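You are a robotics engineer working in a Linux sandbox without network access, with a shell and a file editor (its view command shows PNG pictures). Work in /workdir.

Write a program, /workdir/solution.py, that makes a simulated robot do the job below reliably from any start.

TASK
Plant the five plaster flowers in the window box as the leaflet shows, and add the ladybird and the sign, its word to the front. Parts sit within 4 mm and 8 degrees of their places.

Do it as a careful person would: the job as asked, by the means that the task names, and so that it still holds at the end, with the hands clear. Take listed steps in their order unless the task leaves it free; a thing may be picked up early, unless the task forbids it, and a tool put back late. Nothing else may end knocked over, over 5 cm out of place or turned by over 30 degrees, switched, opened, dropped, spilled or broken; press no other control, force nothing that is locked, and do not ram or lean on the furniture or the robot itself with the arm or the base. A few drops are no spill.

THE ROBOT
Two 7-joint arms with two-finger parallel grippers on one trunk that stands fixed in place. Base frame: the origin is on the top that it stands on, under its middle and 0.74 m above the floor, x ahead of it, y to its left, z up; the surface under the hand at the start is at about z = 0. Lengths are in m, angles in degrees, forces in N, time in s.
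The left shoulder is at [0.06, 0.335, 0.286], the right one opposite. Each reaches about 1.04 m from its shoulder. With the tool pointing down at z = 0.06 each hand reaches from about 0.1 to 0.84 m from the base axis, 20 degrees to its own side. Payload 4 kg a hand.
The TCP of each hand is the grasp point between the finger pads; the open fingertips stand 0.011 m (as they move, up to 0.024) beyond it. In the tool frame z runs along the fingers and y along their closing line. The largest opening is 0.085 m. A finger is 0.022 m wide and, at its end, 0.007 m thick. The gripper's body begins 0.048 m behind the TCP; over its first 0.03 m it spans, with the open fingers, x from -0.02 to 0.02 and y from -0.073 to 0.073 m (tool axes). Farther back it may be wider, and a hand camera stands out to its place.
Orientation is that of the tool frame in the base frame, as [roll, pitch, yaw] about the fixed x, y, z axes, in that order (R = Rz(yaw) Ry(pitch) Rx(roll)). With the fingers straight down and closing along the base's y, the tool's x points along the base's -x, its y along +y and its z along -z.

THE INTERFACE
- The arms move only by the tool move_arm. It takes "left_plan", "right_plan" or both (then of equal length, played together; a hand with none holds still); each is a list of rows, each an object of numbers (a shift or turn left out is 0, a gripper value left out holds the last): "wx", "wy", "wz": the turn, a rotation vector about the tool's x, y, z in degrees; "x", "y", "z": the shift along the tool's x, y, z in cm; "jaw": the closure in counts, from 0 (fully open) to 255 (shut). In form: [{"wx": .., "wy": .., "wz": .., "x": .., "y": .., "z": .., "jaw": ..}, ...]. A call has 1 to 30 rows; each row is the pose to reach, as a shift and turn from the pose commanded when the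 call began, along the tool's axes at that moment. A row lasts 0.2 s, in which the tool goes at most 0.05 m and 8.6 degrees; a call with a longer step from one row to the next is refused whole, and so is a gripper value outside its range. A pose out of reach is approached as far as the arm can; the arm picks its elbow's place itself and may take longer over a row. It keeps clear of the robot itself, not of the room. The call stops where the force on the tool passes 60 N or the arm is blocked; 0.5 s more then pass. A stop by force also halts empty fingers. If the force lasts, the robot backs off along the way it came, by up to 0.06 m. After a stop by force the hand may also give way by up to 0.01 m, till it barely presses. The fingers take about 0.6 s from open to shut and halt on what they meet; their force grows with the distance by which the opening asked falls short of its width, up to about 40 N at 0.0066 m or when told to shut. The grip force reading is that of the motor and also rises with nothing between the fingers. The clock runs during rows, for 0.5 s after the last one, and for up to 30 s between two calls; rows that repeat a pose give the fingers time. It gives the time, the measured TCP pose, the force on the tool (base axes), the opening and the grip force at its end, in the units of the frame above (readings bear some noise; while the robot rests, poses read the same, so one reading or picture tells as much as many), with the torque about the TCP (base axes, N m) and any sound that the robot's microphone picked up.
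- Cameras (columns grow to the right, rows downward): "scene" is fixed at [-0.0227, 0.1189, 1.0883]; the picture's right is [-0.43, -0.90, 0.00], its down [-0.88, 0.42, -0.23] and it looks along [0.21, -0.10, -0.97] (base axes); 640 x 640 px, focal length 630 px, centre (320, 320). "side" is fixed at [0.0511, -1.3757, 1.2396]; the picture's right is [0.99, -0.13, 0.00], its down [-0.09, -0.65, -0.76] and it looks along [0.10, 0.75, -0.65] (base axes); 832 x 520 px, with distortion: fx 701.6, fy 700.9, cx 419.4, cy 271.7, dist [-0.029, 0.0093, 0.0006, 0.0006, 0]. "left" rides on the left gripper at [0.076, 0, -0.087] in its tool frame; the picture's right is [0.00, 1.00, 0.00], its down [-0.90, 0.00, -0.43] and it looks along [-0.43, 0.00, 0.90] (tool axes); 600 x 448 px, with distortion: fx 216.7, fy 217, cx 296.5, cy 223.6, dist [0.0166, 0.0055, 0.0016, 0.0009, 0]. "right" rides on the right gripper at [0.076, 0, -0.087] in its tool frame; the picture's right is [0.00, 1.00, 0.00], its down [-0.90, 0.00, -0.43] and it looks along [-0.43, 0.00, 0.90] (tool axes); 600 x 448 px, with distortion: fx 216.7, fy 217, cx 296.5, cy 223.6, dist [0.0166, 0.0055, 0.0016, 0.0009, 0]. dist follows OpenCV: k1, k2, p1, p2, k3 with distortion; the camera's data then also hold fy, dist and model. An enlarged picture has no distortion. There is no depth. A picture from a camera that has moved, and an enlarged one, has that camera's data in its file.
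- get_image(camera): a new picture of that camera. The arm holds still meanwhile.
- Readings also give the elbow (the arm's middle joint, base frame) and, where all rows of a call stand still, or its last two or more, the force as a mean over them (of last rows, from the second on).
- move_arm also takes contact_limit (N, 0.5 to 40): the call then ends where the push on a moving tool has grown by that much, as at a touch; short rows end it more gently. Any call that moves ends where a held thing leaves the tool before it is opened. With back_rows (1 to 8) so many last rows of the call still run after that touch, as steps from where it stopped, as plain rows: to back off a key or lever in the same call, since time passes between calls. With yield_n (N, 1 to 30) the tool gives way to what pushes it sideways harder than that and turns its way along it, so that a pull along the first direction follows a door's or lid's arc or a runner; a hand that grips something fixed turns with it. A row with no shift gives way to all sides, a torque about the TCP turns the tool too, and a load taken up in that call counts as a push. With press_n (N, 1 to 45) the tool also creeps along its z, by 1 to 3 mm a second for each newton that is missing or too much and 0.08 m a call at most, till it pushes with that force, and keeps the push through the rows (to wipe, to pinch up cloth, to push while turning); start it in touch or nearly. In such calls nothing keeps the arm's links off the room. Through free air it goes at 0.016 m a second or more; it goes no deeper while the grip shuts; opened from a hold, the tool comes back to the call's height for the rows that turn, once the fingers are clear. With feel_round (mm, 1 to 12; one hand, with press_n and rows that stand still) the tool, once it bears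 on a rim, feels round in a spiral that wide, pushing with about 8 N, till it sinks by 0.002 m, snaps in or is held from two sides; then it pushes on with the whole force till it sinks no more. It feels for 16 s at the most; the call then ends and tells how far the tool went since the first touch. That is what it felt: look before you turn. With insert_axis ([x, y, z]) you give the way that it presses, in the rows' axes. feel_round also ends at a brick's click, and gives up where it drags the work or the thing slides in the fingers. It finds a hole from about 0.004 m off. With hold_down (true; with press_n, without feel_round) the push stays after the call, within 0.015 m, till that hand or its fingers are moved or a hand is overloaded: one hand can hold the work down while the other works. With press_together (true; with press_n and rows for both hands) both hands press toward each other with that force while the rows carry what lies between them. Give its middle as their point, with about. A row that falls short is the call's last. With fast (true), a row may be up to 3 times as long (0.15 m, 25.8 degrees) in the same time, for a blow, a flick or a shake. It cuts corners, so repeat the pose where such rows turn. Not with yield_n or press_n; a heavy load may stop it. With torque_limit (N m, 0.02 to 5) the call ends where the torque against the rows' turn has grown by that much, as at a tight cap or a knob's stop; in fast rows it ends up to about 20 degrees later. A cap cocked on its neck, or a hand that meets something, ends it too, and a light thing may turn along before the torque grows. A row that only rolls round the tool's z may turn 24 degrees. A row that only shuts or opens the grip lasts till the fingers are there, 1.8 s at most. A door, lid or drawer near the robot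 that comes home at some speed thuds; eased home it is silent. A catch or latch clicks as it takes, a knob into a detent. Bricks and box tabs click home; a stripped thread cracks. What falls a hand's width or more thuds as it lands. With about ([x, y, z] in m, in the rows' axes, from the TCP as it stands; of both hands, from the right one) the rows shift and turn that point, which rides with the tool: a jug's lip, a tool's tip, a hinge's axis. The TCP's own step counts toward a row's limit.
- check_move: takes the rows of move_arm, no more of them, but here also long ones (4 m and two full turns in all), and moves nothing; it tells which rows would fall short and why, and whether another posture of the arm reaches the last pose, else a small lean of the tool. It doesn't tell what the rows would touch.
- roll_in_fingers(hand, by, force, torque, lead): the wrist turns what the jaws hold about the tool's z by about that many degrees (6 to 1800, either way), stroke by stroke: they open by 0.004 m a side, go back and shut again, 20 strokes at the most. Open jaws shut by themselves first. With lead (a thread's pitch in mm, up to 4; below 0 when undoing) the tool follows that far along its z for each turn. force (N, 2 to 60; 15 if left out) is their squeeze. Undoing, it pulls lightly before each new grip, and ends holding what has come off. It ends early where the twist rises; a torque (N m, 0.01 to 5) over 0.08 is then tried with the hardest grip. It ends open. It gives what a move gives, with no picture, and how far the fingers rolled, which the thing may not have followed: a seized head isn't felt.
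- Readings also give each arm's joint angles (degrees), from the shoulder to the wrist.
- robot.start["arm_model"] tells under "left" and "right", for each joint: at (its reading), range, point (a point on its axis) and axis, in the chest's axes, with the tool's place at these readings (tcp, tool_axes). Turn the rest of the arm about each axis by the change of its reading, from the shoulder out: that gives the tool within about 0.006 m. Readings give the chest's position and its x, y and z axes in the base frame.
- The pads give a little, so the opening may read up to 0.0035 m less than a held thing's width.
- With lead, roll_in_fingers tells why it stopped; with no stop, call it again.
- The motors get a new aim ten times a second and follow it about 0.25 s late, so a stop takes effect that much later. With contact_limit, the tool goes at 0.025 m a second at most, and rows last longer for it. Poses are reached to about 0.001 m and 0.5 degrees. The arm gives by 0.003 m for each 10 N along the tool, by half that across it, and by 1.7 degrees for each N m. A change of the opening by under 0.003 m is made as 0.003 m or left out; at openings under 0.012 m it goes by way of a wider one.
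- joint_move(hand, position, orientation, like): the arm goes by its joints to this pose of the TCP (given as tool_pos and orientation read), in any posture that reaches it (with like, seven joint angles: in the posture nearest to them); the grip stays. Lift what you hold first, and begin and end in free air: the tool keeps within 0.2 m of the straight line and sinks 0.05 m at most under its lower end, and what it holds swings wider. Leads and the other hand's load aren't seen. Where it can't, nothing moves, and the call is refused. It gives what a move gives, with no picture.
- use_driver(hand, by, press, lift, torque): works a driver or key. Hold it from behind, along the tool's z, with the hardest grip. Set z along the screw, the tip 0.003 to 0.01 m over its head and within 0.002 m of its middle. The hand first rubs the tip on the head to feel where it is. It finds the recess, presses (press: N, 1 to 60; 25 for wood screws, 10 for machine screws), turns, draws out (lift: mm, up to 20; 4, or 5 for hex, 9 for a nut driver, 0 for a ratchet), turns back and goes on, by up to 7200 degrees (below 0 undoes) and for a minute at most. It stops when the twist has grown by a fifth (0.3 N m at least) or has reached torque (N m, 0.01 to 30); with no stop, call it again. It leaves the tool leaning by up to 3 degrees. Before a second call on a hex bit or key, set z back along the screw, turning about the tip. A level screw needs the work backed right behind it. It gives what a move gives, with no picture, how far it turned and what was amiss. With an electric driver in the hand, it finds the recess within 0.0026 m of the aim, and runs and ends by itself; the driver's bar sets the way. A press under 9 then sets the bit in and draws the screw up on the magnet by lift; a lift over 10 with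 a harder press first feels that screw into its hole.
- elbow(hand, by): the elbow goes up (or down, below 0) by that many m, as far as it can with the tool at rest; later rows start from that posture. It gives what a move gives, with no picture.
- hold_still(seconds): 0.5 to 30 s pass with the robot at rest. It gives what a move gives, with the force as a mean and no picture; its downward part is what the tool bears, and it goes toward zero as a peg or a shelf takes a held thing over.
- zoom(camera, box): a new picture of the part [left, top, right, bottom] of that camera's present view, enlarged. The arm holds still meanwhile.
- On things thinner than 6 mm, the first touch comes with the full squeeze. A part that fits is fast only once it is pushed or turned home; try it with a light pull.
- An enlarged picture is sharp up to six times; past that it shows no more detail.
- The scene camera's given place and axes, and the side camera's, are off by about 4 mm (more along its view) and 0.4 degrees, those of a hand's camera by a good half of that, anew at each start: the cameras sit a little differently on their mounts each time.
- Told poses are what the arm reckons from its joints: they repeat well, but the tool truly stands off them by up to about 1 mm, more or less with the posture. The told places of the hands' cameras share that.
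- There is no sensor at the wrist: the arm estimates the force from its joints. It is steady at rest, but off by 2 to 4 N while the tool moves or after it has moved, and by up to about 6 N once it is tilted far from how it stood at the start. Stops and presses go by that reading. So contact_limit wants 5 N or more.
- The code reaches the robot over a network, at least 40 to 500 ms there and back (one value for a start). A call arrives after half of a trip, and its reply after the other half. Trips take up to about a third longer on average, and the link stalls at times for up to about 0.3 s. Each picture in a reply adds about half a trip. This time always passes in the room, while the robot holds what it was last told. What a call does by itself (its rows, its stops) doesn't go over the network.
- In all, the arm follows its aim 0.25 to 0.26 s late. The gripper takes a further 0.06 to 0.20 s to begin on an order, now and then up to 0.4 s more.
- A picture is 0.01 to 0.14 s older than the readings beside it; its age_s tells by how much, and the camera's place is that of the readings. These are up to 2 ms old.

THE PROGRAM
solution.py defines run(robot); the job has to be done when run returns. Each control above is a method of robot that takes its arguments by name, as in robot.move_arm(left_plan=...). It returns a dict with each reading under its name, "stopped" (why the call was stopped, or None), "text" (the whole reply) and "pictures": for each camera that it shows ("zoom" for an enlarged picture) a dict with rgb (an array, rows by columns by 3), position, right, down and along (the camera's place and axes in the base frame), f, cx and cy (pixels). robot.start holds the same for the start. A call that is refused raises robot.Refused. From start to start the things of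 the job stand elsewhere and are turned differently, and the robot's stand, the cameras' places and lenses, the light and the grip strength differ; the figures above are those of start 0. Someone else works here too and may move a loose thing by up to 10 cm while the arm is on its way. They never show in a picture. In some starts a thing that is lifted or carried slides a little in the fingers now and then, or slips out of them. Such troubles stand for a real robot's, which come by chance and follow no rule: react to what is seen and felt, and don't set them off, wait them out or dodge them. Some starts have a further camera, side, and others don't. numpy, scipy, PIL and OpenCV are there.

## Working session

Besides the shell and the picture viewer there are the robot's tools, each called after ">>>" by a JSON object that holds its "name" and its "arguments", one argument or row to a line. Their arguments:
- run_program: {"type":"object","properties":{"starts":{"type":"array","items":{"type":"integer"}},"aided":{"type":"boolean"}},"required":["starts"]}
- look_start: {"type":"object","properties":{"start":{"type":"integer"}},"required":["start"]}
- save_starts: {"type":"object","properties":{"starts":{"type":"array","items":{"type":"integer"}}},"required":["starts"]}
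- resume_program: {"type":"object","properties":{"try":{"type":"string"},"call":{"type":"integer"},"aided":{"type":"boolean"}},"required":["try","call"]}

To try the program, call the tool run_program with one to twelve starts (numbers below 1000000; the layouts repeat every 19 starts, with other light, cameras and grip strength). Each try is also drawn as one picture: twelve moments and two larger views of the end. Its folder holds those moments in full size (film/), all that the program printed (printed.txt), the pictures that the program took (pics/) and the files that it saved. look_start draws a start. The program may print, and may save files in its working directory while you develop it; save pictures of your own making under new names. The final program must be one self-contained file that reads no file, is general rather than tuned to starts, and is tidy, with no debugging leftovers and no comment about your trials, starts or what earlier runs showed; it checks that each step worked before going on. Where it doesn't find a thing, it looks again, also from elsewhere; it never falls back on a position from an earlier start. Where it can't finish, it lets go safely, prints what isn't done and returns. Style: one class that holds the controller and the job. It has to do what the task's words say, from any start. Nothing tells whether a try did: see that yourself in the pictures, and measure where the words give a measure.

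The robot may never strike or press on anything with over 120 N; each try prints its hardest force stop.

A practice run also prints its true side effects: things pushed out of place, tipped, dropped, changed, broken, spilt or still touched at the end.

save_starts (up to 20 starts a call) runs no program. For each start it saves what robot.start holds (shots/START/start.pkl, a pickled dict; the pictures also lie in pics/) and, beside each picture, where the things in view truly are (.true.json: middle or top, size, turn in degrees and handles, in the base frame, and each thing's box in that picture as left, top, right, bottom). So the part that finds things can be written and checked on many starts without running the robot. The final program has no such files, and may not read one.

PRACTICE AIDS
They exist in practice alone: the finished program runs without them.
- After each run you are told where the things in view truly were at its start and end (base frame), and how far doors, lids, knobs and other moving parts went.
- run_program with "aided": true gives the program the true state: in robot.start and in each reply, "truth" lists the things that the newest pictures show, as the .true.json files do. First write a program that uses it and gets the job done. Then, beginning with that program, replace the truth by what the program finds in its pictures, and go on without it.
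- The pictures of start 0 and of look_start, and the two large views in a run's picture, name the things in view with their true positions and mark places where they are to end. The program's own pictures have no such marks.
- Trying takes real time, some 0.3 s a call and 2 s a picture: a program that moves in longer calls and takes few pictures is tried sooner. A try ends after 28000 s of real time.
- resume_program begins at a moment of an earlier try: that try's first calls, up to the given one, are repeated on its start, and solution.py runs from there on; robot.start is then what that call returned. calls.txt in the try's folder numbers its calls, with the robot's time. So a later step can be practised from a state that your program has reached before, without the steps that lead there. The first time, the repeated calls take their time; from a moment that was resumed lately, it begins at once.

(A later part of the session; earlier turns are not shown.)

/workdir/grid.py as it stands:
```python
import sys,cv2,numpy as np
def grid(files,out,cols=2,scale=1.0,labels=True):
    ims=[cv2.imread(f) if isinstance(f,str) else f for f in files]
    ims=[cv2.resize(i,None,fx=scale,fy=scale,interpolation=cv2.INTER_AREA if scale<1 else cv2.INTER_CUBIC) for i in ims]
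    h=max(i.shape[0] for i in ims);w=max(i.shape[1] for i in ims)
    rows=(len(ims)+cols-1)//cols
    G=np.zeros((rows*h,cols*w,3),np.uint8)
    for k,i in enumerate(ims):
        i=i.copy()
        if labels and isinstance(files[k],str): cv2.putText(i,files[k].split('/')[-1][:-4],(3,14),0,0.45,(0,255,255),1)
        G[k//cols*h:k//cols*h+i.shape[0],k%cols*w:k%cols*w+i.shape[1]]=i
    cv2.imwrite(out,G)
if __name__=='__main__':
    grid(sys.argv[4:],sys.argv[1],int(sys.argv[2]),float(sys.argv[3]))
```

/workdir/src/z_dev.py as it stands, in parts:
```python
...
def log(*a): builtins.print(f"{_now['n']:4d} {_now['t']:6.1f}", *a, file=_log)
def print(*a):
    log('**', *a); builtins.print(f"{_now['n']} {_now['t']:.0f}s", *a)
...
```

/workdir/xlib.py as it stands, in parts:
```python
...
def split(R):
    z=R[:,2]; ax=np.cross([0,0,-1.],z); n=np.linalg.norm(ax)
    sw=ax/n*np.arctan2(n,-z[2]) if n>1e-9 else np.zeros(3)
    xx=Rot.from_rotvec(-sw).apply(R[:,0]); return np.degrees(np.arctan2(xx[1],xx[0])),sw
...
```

>>> {"name": "run_program", "arguments": {
  "starts": [5,7,8,9,10,11,12,13,15,16,17,18]
}}

```text
start 5: the program ran to its end; ended at 836 s after 423 calls; force stops 0; side effects: none; picture: runs/020_start5/film.png
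truly, at the start (base frame, m): plaster planter middle [0.242, 0.005, 0.023], turned -88.0 degrees; short stem middle [0.234, 0.281, 0.052], turned -79.0 degrees; leaf pair middle [-0.026, 0.167, 0.007], turned -93.0 degrees; yellow daisy head middle [0.141, -0.204, 0.011], turned 104.0 degrees; medium stem middle [0.334, 0.265, 0.065], turned -79.0 degrees; leaf pair middle [0.383, 0.121, 0.007], turned 8.0 degrees; purple bud head middle [0.371, -0.007, 0.012], turned -142.0 degrees; long stem middle [0.32, 0.334, 0.078], turned -79.0 degrees; leaf pair middle [0.044, -0.219, 0.007], turned -172.0 degrees; red rose head middle [0.32, -0.413, 0.012], turned 133.0 degrees; medium stem middle [0.271, 0.324, 0.065], turned -79.0 degrees; leaf pair middle [0.376, -0.287, 0.007], turned -42.0 degrees; blue star flower head middle [0.04, -0.126, 0.011], turned -133.0 degrees; short stem middle [0.285, 0.256, 0.052], turned -79.0 degrees; leaf pair middle [0.383, -0.133, 0.007], turned 139.0 degrees; pink daisy head middle [0.256, -0.331, 0.011], turned -168.0 degrees
truly, at the end (base frame, m): plaster planter middle [0.242, 0.005, 0.023], turned -88.0 degrees; short stem middle [0.269, -0.114, 0.06], turned 2.0 degrees; leaf pair middle [0.259, 0.126, 0.075], turned 127.0 degrees; yellow daisy head middle [0.258, 0.126, 0.104], turned 152.0 degrees; medium stem middle [0.261, 0.066, 0.073], turned -131.0 degrees; leaf pair middle [0.261, 0.066, 0.075], turned -53.0 degrees; purple bud head middle [0.261, 0.068, 0.131], turned -89.0 degrees; long stem middle [0.264, 0.006, 0.086], turned -106.0 degrees; leaf pair middle [0.269, -0.114, 0.075], turned -53.0 degrees; red rose head middle [0.266, 0.007, 0.157], turned -87.0 degrees; medium stem middle [0.267, -0.054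, 0.073], turned -148.0 degrees; leaf pair middle [0.263, 0.006, 0.075], turned -53.0 degrees; blue star flower head middle [0.269, -0.054, 0.13], turned -88.0 degrees; leaf pair middle [0.266, -0.054, 0.075], turned -52.0 degrees; pink daisy head middle [0.269, -0.113, 0.104], turned -148.0 degrees; little sign middle [0.203, 0.063, 0.051], turned -88.0 degrees
209 426s leaf pair: it has to come in otherwise than was thought
248 509s leaf pair: the fingers did not get hold of it
252 510s leaf pair: it is not where it was
283 566s leaf pair: the fingers did not get hold of it
285 568s leaf pair: it lies otherwise than was thought
295 584s leaf pair: the fingers did not get hold of it
297 586s leaf pair: it lies otherwise than was thought
422 836s The window box is planted.

start 7: the program ran to its end; ended at 770 s after 403 calls; force stops 0; side effects: none; picture: runs/020_start7/film.png
truly, at the start (base frame, m): plaster planter middle [0.312, 0.049, 0.023], turned 87.0 degrees; short stem middle [0.312, 0.307, 0.052], turned -90.0 degrees; leaf pair middle [0.202, 0.043, 0.007], turned 151.0 degrees; yellow daisy head middle [0.07, -0.206, 0.011], turned -61.0 degrees; medium stem middle [0.407, 0.272, 0.065], turned -90.0 degrees; leaf pair middle [0.123, 0.212, 0.007], turned 15.0 degrees; purple bud head middle [0.484, -0.126, 0.012], turned 57.0 degrees; long stem middle [0.407, 0.342, 0.078], turned -90.0 degrees; leaf pair middle [0.4, -0.235, 0.007], turned 145.0 degrees; red rose head middle [0.204, -0.269, 0.012], turned -99.0 degrees; medium stem middle [0.357, 0.342, 0.065], turned -90.0 degrees; leaf pair middle [0.47, -0.001, 0.007], turned 9.0 degrees; blue star flower head middle [0.477, -0.282, 0.011], turned 135.0 degrees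; short stem middle [0.357, 0.272, 0.052], turned -90.0 degrees; leaf pair middle [0.474, -0.225, 0.007], turned 174.0 degrees; pink daisy head middle [0.326, -0.194, 0.011], turned -48.0 degrees
truly, at the end (base frame, m): plaster planter middle [0.312, 0.049, 0.023], turned 87.0 degrees; short stem middle [0.296, 0.17, 0.06], turned -108.0 degrees; leaf pair middle [0.292, 0.11, 0.075], turned 122.0 degrees; yellow daisy head middle [0.285, -0.07, 0.104], turned 88.0 degrees; medium stem middle [0.287, -0.01, 0.073], turned 177.0 degrees; leaf pair middle [0.284, -0.069, 0.075], turned -58.0 degrees; purple bud head middle [0.289, -0.013, 0.131], turned 87.0 degrees; long stem middle [0.29, 0.05, 0.086], turned -93.0 degrees; leaf pair middle [0.289, 0.049, 0.075], turned 122.0 degrees; red rose head middle [0.288, 0.048, 0.157], turned 88.0 degrees; medium stem middle [0.293, 0.11, 0.073], turned -79.0 degrees; leaf pair middle [0.287, -0.011, 0.075], turned 122.0 degrees; blue star flower head middle [0.292, 0.108, 0.13], turned 160.0 degrees; short stem middle [0.285, -0.07, 0.06], turned -136.0 degrees; leaf pair middle [0.295, 0.17, 0.075], turned 122.0 degrees; pink daisy head middle [0.296, 0.169, 0.104], turned -33.0 degrees
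253 490s leaf pair: it has to come in otherwise than was thought
378 724s red rose: the fingers did not get hold of it
382 725s red rose: it is not where it was
403 770s The window box is planted.

start 8: the program ran to its end; ended at 801 s after 394 calls; force stops 0; side effects: none; picture: runs/020_start8/film.png
truly, at the start (base frame, m): plaster planter middle [0.315, -0.052, 0.023], turned -91.0 degrees; short stem middle [0.297, 0.209, 0.052], turned -96.0 degrees; leaf pair middle [0.127, 0.064, 0.007], turned 130.0 degrees; yellow daisy head middle [0.263, -0.381, 0.011], turned 14.0 degrees; medium stem middle [0.387, 0.164, 0.065], turned -96.0 degrees; leaf pair middle [0.089, -0.09, 0.007], turned 88.0 degrees; purple bud head middle [0.185, -0.395, 0.012], turned 37.0 degrees; long stem middle [0.395, 0.233, 0.078], turned -96.0 degrees; leaf pair middle [0.44, -0.07, 0.007], turned -135.0 degrees; red rose head middle [0.346, -0.427, 0.012], turned -125.0 degrees; medium stem middle [0.345, 0.239, 0.065], turned -96.0 degrees; leaf pair middle [0.309, -0.277, 0.007], turned -173.0 degrees; blue star flower head middle [0.415, -0.276, 0.011], turned -119.0 degrees; short stem middle [0.338, 0.169, 0.052], turned -96.0 degrees; leaf pair middle [0.207, -0.207, 0.007], turned -49.0 degrees; pink daisy head middle [0.472, -0.362, 0.011], turned 116.0 degrees
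truly, at the end (base frame, m): plaster planter middle [0.315, -0.052, 0.023], turned -91.0 degrees; short stem middle [0.334, -0.172, 0.06], turned -136.0 degrees; leaf pair middle [0.334, -0.172, 0.075], turned 124.0 degrees; yellow daisy head middle [0.34, 0.068, 0.104], turned 89.0 degrees; medium stem middle [0.338, 0.008, 0.073], turned -151.0 degrees; leaf pair middle [0.336, -0.113, 0.075], turned -59.0 degrees; purple bud head middle [0.338, 0.009, 0.131], turned -91.0 degrees; long stem middle [0.337, -0.052, 0.086], turned -106.0 degrees; leaf pair middle [0.338, 0.007, 0.075], turned -56.0 degrees; red rose head middle [0.339, -0.051, 0.157], turned -91.0 degrees; medium stem middle [0.336, -0.112, 0.073], turned -106.0 degrees; leaf pair middle [0.337, -0.052, 0.075], turned -58.0 degrees; blue star flower head middle [0.338, -0.112, 0.13], turned -92.0 degrees; short stem middle [0.34, 0.068, 0.06], turned -121.0 degrees; leaf pair middle [0.34, 0.068, 0.075], turned -56.0 degrees; pink daisy head middle [0.334, -0.171, 0.104], turned 149.0 degrees
182 375s leaf pair: the fingers did not get hold of it
188 382s leaf pair: it is not where it was
393 801s The window box is planted.

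start 9: the program ran to its end; ended at 853 s after 380 calls; force stops 0; side effects: none; picture: runs/020_start9/film.png
truly, at the start (base frame, m): plaster planter middle [0.299, 0.092, 0.023], turned -88.0 degrees; short stem middle [0.306, 0.352, 0.052], turned -77.0 degrees; leaf pair middle [0.168, 0.298, 0.007], turned -103.0 degrees; yellow daisy head middle [0.256, -0.107, 0.011], turned -67.0 degrees; medium stem middle [0.407, 0.339, 0.065], turned -77.0 degrees; leaf pair middle [0.421, 0.144, 0.007], turned -172.0 degrees; purple bud head middle [0.392, -0.275, 0.012], turned -126.0 degrees; long stem middle [0.391, 0.407, 0.078], turned -77.0 degrees; leaf pair middle [0.302, -0.178, 0.007], turned 39.0 degrees; red rose head middle [0.133, 0.007, 0.012], turned -65.0 degrees; medium stem middle [0.342, 0.396, 0.065], turned -77.0 degrees; leaf pair middle [0.147, 0.126, 0.007], turned -121.0 degrees; blue star flower head middle [0.375, -0.192, 0.011], turned 172.0 degrees; short stem middle [0.358, 0.328, 0.052], turned -77.0 degrees; leaf pair middle [0.112, -0.131, 0.007], turned 104.0 degrees; pink daisy head middle [0.417, -0.019, 0.011], turned 118.0 degrees
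truly, at the end (base frame, m): plaster planter middle [0.299, 0.092, 0.023], turned -88.0 degrees; short stem middle [0.324, -0.028, 0.06], turned -133.0 degrees; leaf pair middle [0.324, -0.028, 0.075], turned 124.0 degrees; yellow daisy head middle [0.318, 0.212, 0.104], turned -28.0 degrees; medium stem middle [0.319, 0.152, 0.073], turned -163.0 degrees; leaf pair middle [0.318, 0.213, 0.075], turned -54.0 degrees; purple bud head middle [0.318, 0.154, 0.131], turned -89.0 degrees; long stem middle [0.321, 0.092, 0.086], turned -178.0 degrees; leaf pair middle [0.319, 0.152, 0.075], turned 126.0 degrees; red rose head middle [0.323, 0.094, 0.157], turned -88.0 degrees; medium stem middle [0.323, 0.033, 0.073], turned -176.0 degrees; leaf pair middle [0.323, 0.033, 0.075], turned 126.0 degrees; blue star flower head middle [0.324, 0.031, 0.13], turned -160.0 degrees; short stem middle [0.318, 0.213, 0.06], turned -147.0 degrees; leaf pair middle [0.321, 0.092, 0.075], turned 123.0 degrees; pink daisy head middle [0.325, -0.028, 0.104], turned 152.0 degrees
380 852s The window box is planted.

start 10: the program ran to its end; ended at 2390 s after 1683 calls; force stops 0; side effects: wb sign broken; picture: runs/020_start10/film.png
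truly, at the start (base frame, m): plaster planter middle [0.336, 0.082, 0.023], turned -83.0 degrees; short stem middle [0.362, 0.38, 0.052], turned -73.0 degrees; leaf pair middle [0.21, 0.025, 0.007], turned -92.0 degrees; yellow daisy head middle [0.183, -0.297, 0.011], turned -135.0 degrees; medium stem middle [0.464, 0.374, 0.065], turned -73.0 degrees; leaf pair middle [0.205, 0.313, 0.007], turned -112.0 degrees; purple bud head middle [0.452, -0.153, 0.012], turned 38.0 degrees; long stem middle [0.443, 0.441, 0.078], turned -73.0 degrees; leaf pair middle [0.139, 0.1, 0.007], turned 113.0 degrees; red rose head middle [0.382, -0.237, 0.012], turned 168.0 degrees; medium stem middle [0.395, 0.427, 0.065], turned -73.0 degrees; leaf pair middle [0.47, -0.015, 0.007], turned 39.0 degrees; blue star flower head middle [0.268, -0.287, 0.011], turned 5.0 degrees; short stem middle [0.416, 0.36, 0.052], turned -73.0 degrees; leaf pair middle [0.118, -0.072, 0.007], turned -25.0 degrees; pink daisy head middle [0.089, -0.165, 0.011], turned -14.0 degrees
truly, at the end (base frame, m): plaster planter middle [0.336, 0.082, 0.023], turned -83.0 degrees; short stem middle [0.373, -0.035, 0.06], turned -175.0 degrees; leaf pair middle [0.358, 0.084, 0.075], turned -50.0 degrees; yellow daisy head middle [0.344, 0.204, 0.104], turned -143.0 degrees; medium stem middle [0.351, 0.144, 0.073], turned -81.0 degrees; leaf pair middle [0.373, -0.035, 0.075], turned 131.0 degrees; purple bud head middle [0.349, 0.146, 0.131], turned -83.0 degrees; long stem middle [0.358, 0.085, 0.086], turned -173.0 degrees; leaf pair middle [0.351, 0.145, 0.075], turned 132.0 degrees; red rose head middle [0.36, 0.086, 0.157], turned -83.0 degrees; medium stem middle [0.365, 0.025, 0.073],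 turned 174.0 degrees; leaf pair middle [0.343, 0.203, 0.075], turned 131.0 degrees; blue star flower head middle [0.363, 0.026, 0.13], turned 61.0 degrees; short stem middle [0.343, 0.203, 0.06], turned -114.0 degrees; leaf pair middle [0.366, 0.024, 0.075], turned -48.0 degrees; pink daisy head middle [0.373, -0.035, 0.104], turned 97.0 degrees
64 155s sign: the fingers did not get hold of it
68 160s sign: it lies otherwise than was thought
291 429s sign: it is not where it was
510 692s sign: it is nowhere to be seen
727 953s sign: it is nowhere to be seen
941 1209s sign: it is nowhere to be seen
1155 1468s sign: it is nowhere to be seen
1370 1728s sign: it is nowhere to be seen
1466 1918s short stem: it did not go in
1683 2390s Not in place: sign

start 11: the program ran to its end; ended at 794 s after 402 calls; force stops 0; side effects: none; picture: runs/020_start11/film.png
truly, at the start (base frame, m): plaster planter middle [0.33, 0.049, 0.023], turned -84.0 degrees; short stem middle [0.279, 0.321, 0.052], turned -97.0 degrees; leaf pair middle [0.092, 0.02, 0.007], turned -122.0 degrees; yellow daisy head middle [0.342, -0.262, 0.011], turned 170.0 degrees; medium stem middle [0.369, 0.274, 0.065], turned -97.0 degrees; leaf pair middle [0.486, 0.082, 0.007], turned 30.0 degrees; purple bud head middle [0.403, -0.171, 0.012], turned 88.0 degrees; long stem middle [0.378, 0.344, 0.078], turned -97.0 degrees; leaf pair middle [0.102, 0.127, 0.007], turned 103.0 degrees; red rose head middle [0.222, -0.186, 0.012], turned 163.0 degrees; medium stem middle [0.328, 0.35, 0.065], turned -97.0 degrees; leaf pair middle [0.063, -0.122, 0.007], turned 73.0 degrees; blue star flower head middle [0.255, -0.275, 0.011], turned -91.0 degrees; short stem middle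 [0.319, 0.28, 0.052], turned -97.0 degrees; leaf pair middle [0.553, -0.222, 0.007], turned -24.0 degrees; pink daisy head middle [0.169, 0.058, 0.011], turned 41.0 degrees
truly, at the end (base frame, m): plaster planter middle [0.33, 0.049, 0.023], turned -84.0 degrees; short stem middle [0.323, 0.313, 0.042], turned 43.0 degrees; leaf pair middle [0.092, 0.02, 0.007], turned -122.0 degrees; yellow daisy head middle [0.338, 0.171, 0.104], turned 156.0 degrees; medium stem middle [0.345, 0.11, 0.073], turned -68.0 degrees; leaf pair middle [0.344, 0.11, 0.075], turned 132.0 degrees; purple bud head middle [0.343, 0.112, 0.131], turned -84.0 degrees; long stem middle [0.351, 0.051, 0.086], turned -99.0 degrees; leaf pair middle [0.358, -0.009, 0.075], turned 131.0 degrees; red rose head middle [0.354, 0.052, 0.157], turned -83.0 degrees; medium stem middle [0.358, -0.009, 0.073], turned -112.0 degrees; leaf pair middle [0.351, 0.051, 0.075], turned 130.0 degrees; blue star flower head middle [0.36, -0.008, 0.13], turned -84.0 degrees; short stem middle [0.338, 0.17, 0.06], turned -128.0 degrees; leaf pair middle [0.338, 0.171, 0.075], turned -48.0 degrees; pink daisy head middle [0.169, 0.058, 0.011], turned 41.0 degrees
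174 346s short stem: it did not go in
180 356s short stem: it did not go in
187 366s short stem: it did not go in
193 376s short stem: it did not go in
200 387s short stem: it did not go in
206 397s short stem: it did not go in
213 408s short stem: it did not go in
220 419s short stem: it did not go in
307 604s leaf pair: it has to come in otherwise than was thought
402 793s Not in place: short stem, leaf pair, pink daisy

start 12: the program ran to its end; ended at 843 s after 405 calls; force stops 0; side effects: none; picture: runs/020_start12/film.png
truly, at the start (base frame, m): plaster planter middle [0.331, 0.018, 0.023], turned -90.0 degrees; short stem middle [0.313, 0.296, 0.052], turned -87.0 degrees; leaf pair middle [0.098, -0.049, 0.007], turned 64.0 degrees; yellow daisy head middle [0.137, -0.237, 0.011], turned -179.0 degrees; medium stem middle [0.41, 0.266, 0.065], turned -87.0 degrees; leaf pair middle [0.209, -0.162, 0.007], turned -155.0 degrees; purple bud head middle [0.353, -0.212, 0.012], turned 171.0 degrees; long stem middle [0.405, 0.336, 0.078], turned -87.0 degrees; leaf pair middle [0.146, 0.024, 0.007], turned -90.0 degrees; red rose head middle [0.606, -0.192, 0.012], turned 70.0 degrees; medium stem middle [0.355, 0.333, 0.065], turned -87.0 degrees; leaf pair middle [0.164, 0.157, 0.007], turned 11.0 degrees; blue star flower head middle [0.219, -0.321, 0.011], turned 24.0 degrees; short stem middle [0.36, 0.263, 0.052], turned -87.0 degrees; leaf pair middle [0.478, -0.317, 0.007], turned 115.0 degrees; pink daisy head middle [0.556, -0.324, 0.011], turned 172.0 degrees
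truly, at the end (base frame, m): plaster planter middle [0.331, 0.018, 0.023], turned -90.0 degrees; short stem middle [0.307, 0.247, 0.042], turned 5.0 degrees; leaf pair middle [0.098, -0.049, 0.007], turned 64.0 degrees; yellow daisy head middle [0.353, 0.138, 0.104], turned -149.0 degrees; medium stem middle [0.353, 0.078, 0.073], turned -75.0 degrees; leaf pair middle [0.353, 0.018, 0.075], turned -57.0 degrees; purple bud head middle [0.352, 0.08, 0.131], turned -90.0 degrees; long stem middle [0.353, 0.018, 0.086], turned -164.0 degrees; leaf pair middle [0.352, 0.138, 0.075], turned -54.0 degrees; red rose head middle [0.355, 0.019, 0.157], turned -89.0 degrees; medium stem middle [0.353, -0.042, 0.073], turned -119.0 degrees; leaf pair middle [0.353, -0.041, 0.075], turned -55.0 degrees; blue star flower head middle [0.351, -0.041, 0.13], turned 54.0 degrees; short stem middle [0.352, 0.138, 0.06], turned -119.0 degrees; leaf pair middle [0.353, 0.079, 0.075], turned 123.0 degrees; pink daisy head middle [0.556, -0.324, 0.011], turned 172.0 degrees
94 213s long stem: it did not go in
182 378s short stem: it did not go in
188 389s short stem: it did not go in
194 399s short stem: it did not go in
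202 413s short stem: it did not go in
209 425s short stem: it did not go in
215 435s short stem: it did not go in
222 447s short stem: it did not go in
229 459s short stem: it did not go in
405 843s Not in place: short stem, leaf pair, pink daisy

start 13: the program ran to its end; ended at 830 s after 452 calls; force stops 0; side effects: none; picture: runs/020_start13/film.png
truly, at the start (base frame, m): plaster planter middle [0.343, 0.041, 0.023], turned -88.0 degrees; short stem middle [0.278, 0.325, 0.052], turned -89.0 degrees; leaf pair middle [0.459, 0.119, 0.007], turned -133.0 degrees; yellow daisy head middle [0.079, -0.233, 0.011], turned 129.0 degrees; medium stem middle [0.374, 0.292, 0.065], turned -89.0 degrees; leaf pair middle [0.228, 0.198, 0.007], turned 132.0 degrees; purple bud head middle [0.406, -0.273, 0.012], turned -14.0 degrees; long stem middle [0.373, 0.362, 0.078], turned -89.0 degrees; leaf pair middle [0.487, 0.024, 0.007], turned 57.0 degrees; red rose head middle [0.129, -0.029, 0.012], turned 9.0 degrees; medium stem middle [0.323, 0.361, 0.065], turned -89.0 degrees; leaf pair middle [0.148, 0.083, 0.007], turned -173.0 degrees; blue star flower head middle [0.479, -0.069, 0.011], turned -137.0 degrees; short stem middle [0.324, 0.291, 0.052], turned -89.0 degrees; leaf pair middle [0.234, -0.204, 0.007], turned 100.0 degrees; pink daisy head middle [0.397, -0.338, 0.011], turned 94.0 degrees
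truly, at the end (base frame, m): plaster planter middle [0.343, 0.041, 0.023], turned -88.0 degrees; short stem middle [0.251, 0.27, 0.042], turned -166.0 degrees; leaf pair middle [0.362, 0.162, 0.075], turned -53.0 degrees; yellow daisy head middle [0.362, 0.161, 0.104], turned 152.0 degrees; medium stem middle [0.364, 0.101, 0.073], turned -117.0 degrees; leaf pair middle [0.367, -0.018, 0.075], turned 127.0 degrees; purple bud head middle [0.363, 0.103, 0.131], turned -88.0 degrees; long stem middle [0.366, 0.041, 0.086], turned -103.0 degrees; leaf pair middle [0.487, 0.024, 0.007], turned 57.0 degrees; red rose head middle [0.368, 0.042, 0.157], turned -88.0 degrees; medium stem middle [0.367, -0.018, 0.073], turned -103.0 degrees; leaf pair middle [0.364, 0.102, 0.075], turned 126.0 degrees; blue star flower head middle [0.368, -0.02, 0.13], turned -160.0 degrees; short stem middle [0.362, 0.161, 0.06], turned -116.0 degrees; leaf pair middle [0.366, 0.041, 0.075], turned 124.0 degrees; pink daisy head middle [0.397, -0.338, 0.011], turned 94.0 degrees
149 288s short stem: it did not go in
156 298s short stem: it did not go in
165 312s short stem: it did not go in
191 356s short stem: it did not go in
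199 368s short stem: it did not go in
207 380s short stem: it did not go in
215 392s short stem: it did not go in
223 404s short stem: it did not go in
230 415s short stem: it did not go in
236 424s short stem: it did not go in
242 434s short stem: it did not go in
334 609s leaf pair: it does not sit right
367 672s yellow daisy: the fingers did not get hold of it
371 674s yellow daisy: it is not where it was
452 830s Not in place: short stem, leaf pair, pink daisy

start 15: the program ran to its end; ended at 857 s after 391 calls; force stops 0; side effects: none; picture: runs/020_start15/film.png
truly, at the start (base frame, m): plaster planter middle [0.353, 0.074, 0.023], turned 96.0 degrees; short stem middle [0.335, 0.408, 0.052], turned -100.0 degrees; leaf pair middle [0.086, 0.122, 0.007], turned -142.0 degrees; yellow daisy head middle [0.234, -0.249, 0.011], turned 76.0 degrees; medium stem middle [0.423, 0.357, 0.065], turned -100.0 degrees; leaf pair middle [0.199, 0.231, 0.007], turned -161.0 degrees; purple bud head middle [0.602, -0.12, 0.012], turned -154.0 degrees; long stem middle [0.435, 0.426, 0.078], turned -100.0 degrees; leaf pair middle [0.228, 0.109, 0.007], turned 110.0 degrees; red rose head middle [0.365, -0.239, 0.012], turned 34.0 degrees; medium stem middle [0.386, 0.435, 0.065], turned -100.0 degrees; leaf pair middle [0.481, -0.122, 0.007], turned 89.0 degrees; blue star flower head middle [0.116, -0.125, 0.011], turned -32.0 degrees; short stem middle [0.374, 0.366, 0.052], turned -100.0 degrees; leaf pair middle [0.137, -0.028, 0.007], turned 144.0 degrees; pink daisy head middle [0.535, -0.175, 0.011], turned 76.0 degrees
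truly, at the end (base frame, m): plaster planter middle [0.353, 0.074, 0.023], turned 96.0 degrees; short stem middle [0.318, 0.191, 0.06], turned -173.0 degrees; leaf pair middle [0.344, -0.048, 0.075], turned 131.0 degrees; yellow daisy head middle [0.345, -0.047, 0.104], turned 36.0 degrees; medium stem middle [0.338, 0.012, 0.073], turned -114.0 degrees; leaf pair middle [0.324, 0.131, 0.075], turned 131.0 degrees; purple bud head middle [0.339, 0.011, 0.131], turned 94.0 degrees; long stem middle [0.331, 0.072, 0.086], turned 156.0 degrees; leaf pair middle [0.318, 0.19, 0.075], turned 131.0 degrees; red rose head middle [0.329, 0.071, 0.157], turned 96.0 degrees; medium stem middle [0.325, 0.131, 0.073], turned -159.0 degrees; leaf pair middle [0.33, 0.072, 0.075], turned 131.0 degrees; blue star flower head middle [0.324, 0.133, 0.13], turned 23.0 degrees; short stem middle [0.345, -0.047, 0.06], turned -131.0 degrees; leaf pair middle [0.337, 0.012, 0.075], turned 131.0 degrees; pink daisy head middle [0.318, 0.191, 0.104], turned 157.0 degrees
69 171s sign: its place is not where it was
391 857s The window box is planted.

start 16: the program ran to its end; ended at 770 s after 376 calls; force stops 0; side effects: none; picture: runs/020_start16/film.png
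truly, at the start (base frame, m): plaster planter middle [0.355, -0.009, 0.023], turned -92.0 degrees; short stem middle [0.285, 0.265, 0.052], turned -83.0 degrees; leaf pair middle [0.221, -0.03, 0.007], turned -39.0 degrees; yellow daisy head middle [0.346, -0.221, 0.011], turned -116.0 degrees; medium stem middle [0.384, 0.243, 0.065], turned -83.0 degrees; leaf pair middle [0.468, 0.156, 0.007], turned 59.0 degrees; purple bud head middle [0.297, -0.416, 0.012], turned 154.0 degrees; long stem middle [0.375, 0.312, 0.078], turned -83.0 degrees; leaf pair middle [0.452, -0.03, 0.007], turned -67.0 degrees; red rose head middle [0.035, -0.11, 0.012], turned 100.0 degrees; medium stem middle [0.326, 0.306, 0.065], turned -83.0 degrees; leaf pair middle [0.223, 0.112, 0.007], turned -51.0 degrees; blue star flower head middle [0.437, -0.306, 0.011], turned -167.0 degrees; short stem middle [0.335, 0.236, 0.052], turned -83.0 degrees; leaf pair middle [0.106, -0.007, 0.007], turned -72.0 degrees; pink daisy head middle [0.17, -0.182, 0.011], turned -110.0 degrees
truly, at the end (base frame, m): plaster planter middle [0.355, -0.009, 0.023], turned -92.0 degrees; short stem middle [0.373, -0.13, 0.06], turned -167.0 degrees; leaf pair middle [0.377, -0.01, 0.075], turned -60.0 degrees; yellow daisy head middle [0.381, 0.11, 0.104], turned -92.0 degrees; medium stem middle [0.379, 0.05, 0.073], turned -104.0 degrees; leaf pair middle [0.375, -0.069, 0.075], turned 123.0 degrees; purple bud head middle [0.378, 0.053, 0.131], turned -92.0 degrees; long stem middle [0.377, -0.01, 0.086], turned -166.0 degrees; leaf pair middle [0.373, -0.13, 0.075], turned 123.0 degrees; red rose head middle [0.379, -0.009, 0.157], turned -92.0 degrees; medium stem middle [0.375, -0.07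, 0.073], turned 179.0 degrees; leaf pair middle [0.379, 0.05, 0.075], turned -59.0 degrees; blue star flower head middle [0.376, -0.072, 0.13], turned -164.0 degrees; short stem middle [0.381, 0.11, 0.06], turned -122.0 degrees; leaf pair middle [0.381, 0.11, 0.075], turned -56.0 degrees; pink daisy head middle [0.373, -0.13, 0.104], turned -92.0 degrees
376 769s The window box is planted.

start 17: the program ran to its end; ended at 875 s after 387 calls; force stops 0; side effects: none; picture: runs/020_start17/film.png
truly, at the start (base frame, m): plaster planter middle [0.312, 0.053, 0.023], turned 93.0 degrees; short stem middle [0.389, 0.315, 0.052], turned -99.0 degrees; leaf pair middle [0.087, 0.199, 0.007], turned 174.0 degrees; yellow daisy head middle [0.458, 0.048, 0.011], turned 118.0 degrees; medium stem middle [0.477, 0.265, 0.065], turned -99.0 degrees; leaf pair middle [0.199, 0.256, 0.007], turned -169.0 degrees; purple bud head middle [0.245, -0.141, 0.012], turned 15.0 degrees; long stem middle [0.489, 0.334, 0.078], turned -99.0 degrees; leaf pair middle [0.408, -0.269, 0.007], turned 50.0 degrees; red rose head middle [0.266, -0.324, 0.012], turned -117.0 degrees; medium stem middle [0.44, 0.342, 0.065], turned -99.0 degrees; leaf pair middle [0.472, -0.043, 0.007], turned -102.0 degrees; blue star flower head middle [0.189, 0.135, 0.011], turned 85.0 degrees; short stem middle [0.428, 0.273, 0.052], turned -99.0 degrees; leaf pair middle [0.097, 0.036, 0.007], turned 97.0 degrees; pink daisy head middle [0.492, -0.208, 0.011], turned -123.0 degrees
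truly, at the end (base frame, m): plaster planter middle [0.312, 0.053, 0.023], turned 93.0 degrees; short stem middle [0.285, 0.172, 0.06], turned -118.0 degrees; leaf pair middle [0.287, 0.113, 0.075], turned -53.0 degrees; yellow daisy head middle [0.295, -0.068, 0.104], turned 152.0 degrees; medium stem middle [0.293, -0.008, 0.073], turned -73.0 degrees; leaf pair middle [0.293, -0.008, 0.075], turned 128.0 degrees; purple bud head middle [0.294, -0.01, 0.131], turned 92.0 degrees; long stem middle [0.29, 0.052, 0.086], turned -103.0 degrees; leaf pair middle [0.29, 0.052, 0.075], turned 124.0 degrees; red rose head middle [0.288, 0.051, 0.157], turned 93.0 degrees; medium stem middle [0.287, 0.112, 0.073], turned -103.0 degrees; leaf pair middle [0.296, -0.067, 0.075], turned -53.0 degrees; blue star flower head middle [0.287, 0.114, 0.13], turned 20.0 degrees; short stem middle [0.295, -0.068, 0.06], turned -133.0 degrees; leaf pair middle [0.285, 0.171, 0.075], turned 128.0 degrees; pink daisy head middle [0.285, 0.172, 0.104], turned 152.0 degrees
228 514s leaf pair: it has to come in otherwise than was thought
387 874s The window box is planted.

start 18: the program ran to its end; ended at 770 s after 399 calls; force stops 0; side effects: none; picture: runs/020_start18/film.png
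truly, at the start (base frame, m): plaster planter middle [0.35, 0.048, 0.023], turned -92.0 degrees; short stem middle [0.318, 0.331, 0.052], turned -66.0 degrees; leaf pair middle [0.121, 0.184, 0.007], turned 170.0 degrees; yellow daisy head middle [0.218, -0.13, 0.011], turned 158.0 degrees; medium stem middle [0.419, 0.337, 0.065], turned -66.0 degrees; leaf pair middle [0.16, -0.069, 0.007], turned -171.0 degrees; purple bud head middle [0.464, -0.134, 0.012], turned 54.0 degrees; long stem middle [0.391, 0.401, 0.078], turned -66.0 degrees; leaf pair middle [0.374, -0.153, 0.007], turned 108.0 degrees; red rose head middle [0.437, -0.296, 0.012], turned -122.0 degrees; medium stem middle [0.345, 0.381, 0.065], turned -66.0 degrees; leaf pair middle [0.374, -0.321, 0.007], turned 86.0 degrees; blue star flower head middle [0.121, -0.23, 0.011], turned 27.0 degrees; short stem middle [0.373, 0.317, 0.052], turned -66.0 degrees; leaf pair middle [0.238, -0.023, 0.007], turned -119.0 degrees; pink daisy head middle [0.227, 0.113, 0.011], turned 63.0 degrees
truly, at the end (base frame, m): plaster planter middle [0.35, 0.048, 0.023], turned -92.0 degrees; short stem middle [0.367, -0.072, 0.06], turned -58.0 degrees; leaf pair middle [0.378, 0.168, 0.075], turned 122.0 degrees; yellow daisy head middle [0.378, 0.167, 0.104], turned 147.0 degrees; medium stem middle [0.375, 0.107, 0.073], turned -121.0 degrees; leaf pair middle [0.375, 0.107, 0.075], turned -57.0 degrees; purple bud head middle [0.374, 0.109, 0.131], turned -93.0 degrees; long stem middle [0.372, 0.047, 0.086], turned -77.0 degrees; leaf pair middle [0.372, 0.048, 0.075], turned 121.0 degrees; red rose head middle [0.374, 0.048, 0.157], turned -92.0 degrees; medium stem middle [0.37, -0.012, 0.073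], turned -137.0 degrees; leaf pair middle [0.37, -0.012, 0.075], turned 122.0 degrees; blue star flower head middle [0.368, -0.011, 0.13], turned 52.0 degrees; short stem middle [0.377, 0.167, 0.06], turned -102.0 degrees; leaf pair middle [0.368, -0.073, 0.075], turned -57.0 degrees; pink daisy head middle [0.367, -0.072, 0.104], turned -32.0 degrees
313 603s pink daisy: the fingers did not get hold of it
317 604s pink daisy: it is not where it was
399 770s The window box is planted.
```

```bash
cd /workdir; awk '$1>=54 && $1<=70' runs/020_start10/log.txt | sed 's/ q \[[^]]*\]//; s/  */ /g' | cut -c1-200; echo; awk '$1>=158 && $1<=188' runs/020_start11/log.txt | sed 's/ q \[[^]]*\]//; s/  */ /g' | cut -c1-200
```

```text
 54 128.1 measure ladybird True [316.2 -8.8 40.1 y-87.5 lean0.0] (-0.2 -0.7 0.0 | -0.0 -0.0 -0.2) [0.98, 0.98, 0.98, 0.44]
 54 128.1 done ladybird (0.2 -0.8 0.1 | 0.0 0.0 -0.2)
 54 128.1 ===== sign x -60 cpu 16
 54 128.1 plan 2.29 ('left', '[314.7 369.3 59.9 y16.7 lean0.0]', 'w 64 tight 0.01')
 55 131.0 mv l [337.7 -8. 209. ] [-179.8, -14.9, -177.1] F [0.4, 1.2, -0.2] w 44.5 0.0
 56 139.2 jm l [315. 369.6 220.8] [179.8, 0.3, 16.5] F [-1.0, -0.3, 0.6] w 44.5 0.0
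 57 141.1 mv l [314.4 369.2 155. ] [179.9, 0.3, 16.4] F [-1.3, -0.2, 0.1] w 44.5 0.0
 58 141.1 measure sign True [315.3 365.9 24.0 y-73.0 lean0.0] (3.4 -0.4 -0.0 | 0.0 0.0 0.4) [0.85, 0.85, 0.85]
 59 143.0 jaw l [314.5 369.1 155.2] [179.9, 0.3, 16.9] F [-1.7, 0.3, -0.3] w 77.4 0.0
 60 148.3 feel l [315. 365.7 59.3] [179.9, 0.3, 16.9] F [-1.5, -0.6, 0.6] w 77.4 0.1
 61 150.0 jaw l [315.2 366. 59.9] [-180.0, 0.0, 17.1] F [-0.7, 0.5, -0.4] w 0.0 32.8 heard: crash
 62 151.6 jaw l [315.2 366.1 59.8] [-180.0, 0.0, 17.1] F [-0.7, 0.4, -0.1] w 78.1 0.1
 63 153.2 mv l [315. 366.3 95.1] [-180.0, 0.0, 17.1] F [-0.8, 1.6, 0.5] w 78.1 0.0
 64 154.8 mv l [315.4 366.3 155. ] [-180.0, -0.1, 17.1] F [-2.3, 1.0, 0.1] w 78.1 0.2
 64 154.8 ** sign: the fingers did not get hold of it
 64 154.8 plan 1.80 ('left', '[317.3 366.5 59.7 y17.0 lean15.0]', 'w 64 tight 0.52')
 65 156.5 mv l [314.8 365.7 198.3] [-180.0, -0.1, 17.1] F [0.0, 0.9, -0.8] w 78.1 0.0
 66 158.5 jm l [332.1 371. 223. ] [-180.0, 14.9, 17.0] F [-1.2, 0.4, -0.6] w 78.1 0.1
 67 160.3 mv l [332. 370.7 152.7] [-180.0, 14.9, 17.0] F [-1.1, 0.9, -1.2] w 78.1 0.1
 68 160.3 measure sign True [316.3 372.6 24.0 y107.2 lean0.0] (-6.1 2.9 0.0 | -0.0 -0.0 -179.8) [0.52, 0.51, 0.5]
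 68 160.3 ** sign: it lies otherwise than was thought
 68 160.3 plan 2.07 ('left', '[316.3 372.6 59.9 y17.2 lean0.0]', 'w 64 tight 0.05')
 69 162.7 mv l [316.3 372.6 154.8] [-179.8, 0.0, 17.0] F [0.4, 0.8, -1.7] w 78.1 0.1
 70 162.7 measure sign False [316.3 372.6 24.0 y107.2 lean0.0] (0.0 -0.0 0.0 | 0.0 0.0 -0.0) [0.18, 0.33, 0.14]

 158 317.4 jm l [292.6 310.4 271.2] [179.9, -14.9, 143.0] F [-3.3, 1.9, -0.5] w 23.5 0.0
 159 319.3 mv l [292.5 310.8 185.2] [179.9, -15.0, 143.0] F [-5.2, 1.1, -0.7] w 23.5 0.1
 160 319.3 measure short stem True [278.4 320.9 8.0 y-97.9 lean0.3] (0.3 -0.0 0.0 | 0.3 -0.1 -0.6) [0.85, 0.91]
 161 320.5 jaw l [292.6 310.7 185.4] [179.9, -14.9, 143.0] F [-5.3, 1.2, -0.6] w 23.5 0.0
 162 325.6 feel l [279.8 319.6 92.2] [180.0, -14.8, 142.1] F [-2.8, 2.1, 1.3] w 23.5 0.2
 163 326.9 jaw l [279.8 319.6 92.3] [179.9, -14.8, 142.1] F [-2.8, 2.1, 1.5] w 10.1 31.8
 164 328.3 mv l [280. 319.4 128. ] [179.9, -14.7, 142.1] F [-0.7, 0.5, -3.4] w 10.1 31.8
 165 329.6 mv l [290.7 310.4 185.3] [180.0, -14.8, 142.1] F [-3.0, 0.7, -1.2] w 10.1 32.0
 165 329.6 plan 0.06 ('left', '[364.2 -69.8 100.3 y51.6 lean15.1]', 'w 10 tight 0.00')
 166 331.2 mv l [291.5 310.1 271.4] [180.0, -14.8, 142.1] F [-3.2, 0.9, -2.8] w 10.1 31.4
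 167 334.3 jm l [354.3 -82.8 271.5] [-179.9, -15.2, 51.5] F [-0.7, 2.4, -0.5] w 10.1 31.9
 168 336.1 mv l [354.2 -82. 187.1] [-179.8, -15.2, 51.6] F [-2.2, 0.0, -0.4] w 10.1 31.8
 169 336.1 loose short stem (-5.1 0.0 5.9 | -0.2 2.9 0.4) 0.46
 169 336.1 load (-6.9 -0.8 -5.5 | -0.6 2.7 0.5) tool axes (4.0 0.1 -4.7 | 0.4 2.7 0.6) [0.46, 0.54, 0.49, 0.35, 0.46]
 169 336.1 place [364.9 -67.9 16.5 y-83.2 lean0.1] planter [328.9 48.6 0.0 y-83.2 lean0.0] rel (-0.2 -0.7 0.5 | -0.1 -0.0 0.2) [0.95]
 170 340.0 feel l [365.4 -68.1 135.9] [-179.6, -17.8, 50.9] F [-1.6, 1.0, -0.1] w 10.1 32.3
 171 341.1 mv l [365.4 -67.9 135.6] [-179.5, -17.9, 50.9] F [-1.5, 1.0, -0.4] w 10.1 32.0
 172 343.6 feel l [364.9 -67.5 124.4] [-179.6, -17.8, 50.9] F [-2.3, 1.3, 1.8] w 10.1 31.8 stopped in row 9 (left hand): TOUCH
 172 343.6 LOWER False off (-0.1 0.1 18.0 | -0.2 -0.1 -0.3) early 0.0
 173 344.6 mv l [364.7 -67.1 135. ] [-179.5, -17.8, 50.9] F [-1.9, -0.6, -0.6] w 10.1 31.6
 174 345.9 mv l [354.7 -81.4 192.2] [-179.2, -17.6, 51.2] F [-1.8, 0.8, -1.2] w 10.1 31.8
 174 345.9 ** short stem: it did not go in
 174 345.9 plan 0.01 ('left', '[364.5 -68.6 100.9 y51.1 lean17.8]', 'w 10 tight 0.00')
 175 347.0 mv l [353.1 -82.4 187. ] [-179.2, -17.7, 51.2] F [-2.7, 1.1, 0.2] w 10.1 31.8
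 176 347.0 loose short stem (-3.2 0.0 4.8 | -0.2 -0.9 0.3) 0.52
 176 347.0 load (-2.7 0.0 -5.5 | -0.0 1.0 -1.3) tool axes (2.8 -0.0 -4.9 | 0.4 1.0 -1.2) [0.45, 0.38, 0.4, 0.48, 0.52]
 176 347.0 place [364.8 -67.7 16.5 y-83.2 lean0.0] planter [328.9 48.9 0.0 y-83.2 lean0.0] rel (-0.2 -0.1 0.5 | -0.0 -0.0 -0.0) [0.92]
 177 350.8 feel l [365.1 -67. 135.4] [-179.4, -18.8, 52.3] F [-1.9, 1.1, -0.2] w 10.1 31.9
 178 353.3 feel l [365.1 -67.5 124.3] [-179.4, -18.8, 52.3] F [-2.9, 2.7, 1.5] w 10.1 31.6 stopped in row 9 (left hand): TOUCH
 178 353.3 LOWER False off (-0.0 -0.0 17.4 | -0.1 -0.0 -0.1) early 0.0
 179 354.5 mv l [365.2 -67.2 136. ] [-179.4, -18.8, 52.3] F [-2.5, -0.1, -1.5] w 10.1 31.6
 180 355.8 mv l [353.9 -82.5 192.8] [-179.4, -18.8, 52.3] F [-1.3, 2.7, -0.6] w 10.1 31.6
 180 355.8 ** short stem: it did not go in
 180 355.8 plan 0.01 ('left', '[364.3 -68.5 100.8 y52.4 lean18.8]', 'w 10 tight 0.00')
 181 356.9 mv l [353.3 -83.7 186.6] [-179.4, -18.8, 52.3] F [-0.5, 2.5, -2.0] w 10.1 31.8
 182 356.9 loose short stem (-2.9 0.1 4.6 | -0.3 0.4 1.4) 0.53
 182 356.9 load (0.7 0.1 0.1 | 0.1 0.1 -0.4) tool axes (-0.8 -0.1 -0.1 | -0.0 0.1 -0.4) [0.54, 0.4, 0.45, 0.4, 0.52]
 182 356.9 place [365.2 -67.9 16.4 y-83.2 lean0.0] planter [329.0 48.7 0.0 y-83.2 lean0.0] rel (0.2 0.3 0.4 | -0.0 -0.0 0.1) [0.93]
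 183 360.9 feel l [365.7 -67.6 130.2] [-179.4, -18.8, 52.8] F [-2.2, -0.1, 0.1] w 10.1 32.0
 184 361.9 mv l [364.9 -68.8 130.3] [-179.4, -18.8, 52.8] F [-0.7, 1.8, -1.1] w 10.1 31.8
 185 363.8 feel l [364.5 -69.1 124.3] [-179.4, -18.8, 52.8] F [-2.3, 1.7, 1.0] w 10.1 32.1 stopped in row 6 (left hand): TOUCH
 185 363.8 LOWER False off (-1.0 -0.1 23.2 | 0.1 0.1 -0.0) early 0.0
 186 364.9 mv l [364.5 -68.4 130. ] [-179.4, -18.8, 52.8] F [-0.3, 2.3, -2.6] w 10.1 31.7
 187 366.1 mv l [354. -83.4 187. ] [-179.4, -18.8, 52.8] F [-1.3, 3.4, -0.9] w 10.1 31.9
 187 366.1 ** short stem: it did not go in
 187 366.1 plan 0.01 ('left', '[364.1 -69.2 100.6 y52.8 lean18.9]', 'w 10 tight 0.00')
 188 367.3 mv l [353.6 -84.6 185.8] [-179.4, -18.8, 52.8] F [-1.6, 3.1, -1.3] w 10.1 31.8
```

```bash
cd /workdir && python - <<'E'
import cv2,glob,numpy as np
from grid import grid
fs=['runs/020_start11/ov/0169_hover.jpg']
import re
for r in ('020_start12','020_start13'):
    for l in open(f'runs/{r}/log.txt'):
        if ' load ' in l or 'loose' in l or 'LOWER' in l:
            n=int(l.split()[0])
            if r=='020_start12' and (85<n<100 or 170<n<200) or r=='020_start13' and 140<n<200: print(r[-2:],l.rstrip()[:170])
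E
ls runs/020_start12/ov runs/020_start13/ov | grep hover | tr '\n' ' '
```

```text
12   90  204.3 loose long stem (-3.8 0.1 4.3 | -0.1 1.2 0.4) 0.86
12   90  204.3 load (-0.3 -0.3 -0.0 | -0.1 0.1 -0.0) tool axes (0.1 -0.1 -0.0 | 0.1 0.1 -0.0) [0.83]
12   92  210.3 LOWER False off (0.8 -0.2 24.5 | 0.0 -0.1 0.0) early 0.0
12   96  214.3 loose long stem (-3.7 -0.0 4.2 | 0.1 1.2 -0.6) 0.83
12   96  214.3 load (-0.2 0.1 -0.0 | 0.0 0.1 -0.0) tool axes (0.0 -0.0 -0.0 | -0.0 0.1 -0.0) [0.83]
12   98  222.9 LOWER True off (0.5 -0.1 0.7 | -0.0 -0.2 0.0) early 0.0
12  176  366.1 loose short stem (-5.8 0.3 6.8 | -0.1 3.4 -0.2) 0.49
12  176  366.1 load (-7.4 -1.1 -6.6 | -0.6 2.6 0.2) tool axes (4.9 -0.1 -5.7 | 0.5 2.6 0.4) [0.5, 0.54, 0.54, 0.52, 0.49]
12  180  375.4 LOWER False off (-0.6 0.1 16.9 | 0.2 -0.0 0.0) early 0.0
12  184  379.5 loose short stem (-3.5 0.0 4.9 | 0.2 0.1 0.5) 0.58
12  184  379.5 load (-2.2 0.4 -5.5 | 0.2 0.2 -0.5) tool axes (3.4 -0.1 -4.7 | -0.1 0.2 -0.6) [0.56, 0.57, 0.55, 0.55, 0.56]
12  186  386.0 LOWER False off (0.0 -0.0 17.7 | 0.1 -0.2 -0.1) early 0.0
12  190  389.8 loose short stem (-3.1 0.0 4.9 | -0.2 -0.0 0.5) 0.57
12  190  389.8 load (-1.5 -0.1 -5.2 | -0.1 0.2 0.1) tool axes (2.7 0.0 -4.6 | 0.0 0.2 0.1) [0.55, 0.56, 0.55, 0.55, 0.56]
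12  192  396.5 LOWER False off (0.4 0.2 17.7 | 0.1 -0.0 0.0) early 0.0
12  196  400.5 loose short stem (-3.2 0.0 5.3 | 0.2 0.8 0.2) 0.58
12  196  400.5 load (-0.4 0.3 -5.6 | 0.2 -0.7 -0.3) tool axes (3.2 -0.1 -4.9 | -0.1 -0.7 -0.3) [0.58, 0.58, 0.57, 0.54, 0.58]
13  143  277.2 loose short stem (-5.6 0.1 6.1 | 0.4 2.1 1.2) 0.69
13  143  277.2 load (-3.7 0.6 -7.3 | 0.5 0.0 -1.2) tool axes (3.7 -0.3 -7.4 | -0.5 0.0 -1.2) [0.6, 0.72, 0.71, 0.72, 0.69]
13  147  285.4 LOWER False off (-0.8 0.1 16.6 | -0.0 0.1 0.1) early 0.0
13  151  289.1 loose short stem (-4.6 -0.0 4.7 | -0.0 3.4 0.1) 0.76
13  151  289.1 load (0.8 -0.1 -0.0 | -0.0 -0.3 -0.1) tool axes (-0.4 -0.1 -0.0 | 0.0 -0.3 -0.1) [0.68]
13  154  295.9 LOWER False off (-0.2 -0.6 23.0 | -0.0 -0.1 0.0) early 0.0
13  160  303.3 loose short stem (-5.8 -0.0 5.3 | -0.1 4.1 -0.2) 0.69
13  160  303.3 load (0.5 -0.0 -0.1 | 0.0 -0.1 -0.1) tool axes (-0.3 -0.1 -0.1 | -0.0 -0.1 -0.1) [0.65]
13  163  310.1 LOWER False off (0.1 -0.1 22.2 | 0.1 -0.3 0.2) early 0.0
13  167  313.6 loose short stem (-5.9 -0.1 5.0 | -0.1 4.0 0.1) 0.70
13  167  313.6 load (0.4 0.1 -0.1 | -0.0 -0.2 -0.2) tool axes (-0.1 0.1 -0.1 | 0.0 -0.2 -0.2) [0.69]
13  169  321.5 LOWER True off (-0.3 -0.2 -1.4 | -0.2 0.1 -0.1) early 0.0
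13  187  347.4 loose short stem (-5.7 0.1 6.1 | -0.0 2.9 -0.0) 0.48
13  187  347.4 load (-9.1 -0.3 -5.5 | -0.1 3.8 0.2) tool axes (4.4 -0.1 -4.8 | 0.1 3.8 0.3) [0.49, 0.5, 0.5, 0.37, 0.47]
13  189  353.7 LOWER False off (-0.2 0.6 17.0 | 0.3 0.0 0.1) early 0.0
13  193  357.0 loose short stem (-3.9 0.0 6.1 | -0.0 1.6 -0.2) 0.47
13  193  357.0 load (0.8 -0.0 -6.7 | -0.0 -1.8 -0.2) tool axes (4.1 -0.0 -5.7 | 0.1 -1.8 -0.2) [0.45, 0.48, 0.48, 0.48, 0.49]
13  197  365.3 LOWER False off (0.1 -0.1 16.6 | 0.1 -0.0 -0.0) early 0.0
0048_hover.jpg 0068_hover.jpg 0090_hover.jpg 0096_hover.jpg 0115_hover.jpg 0137_hover.jpg 0156_hover.jpg 0176_hover.jpg 0184_hover.jpg 0190_hover.jpg 0196_hover.jpg 0204_hover.jpg 0211_hover.jpg 0217_hover.jpg 0224_hover.jpg 0251_hover.jpg 0273_hover.jpg 0294_hover.jpg 0314_hover.jpg 0337_hover.jpg 0357_hover.jpg 0376_hover.jpg 0397_hover.jpg 0046_hover.jpg 0066_hover.jpg 0086_hover.jpg 0105_hover.jpg 0124_hover.jpg 0143_hover.jpg 0151_hover.jpg 0160_hover.jpg 0167_hover.jpg 0187_hover.jpg 0193_hover.jpg 0201_hover.jpg 0209_hover.jpg 0217_hover.jpg 0225_hover.jpg 0232_hover.jpg 0238_hover.jpg 0264_hover.jpg 0286_hover.jpg 0306_hover.jpg 0326_hover.jpg 0345_hover.jpg 0384_hover.jpg 0406_hover.jpg 0425_hover.jpg 0444_hover.jpg 
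```

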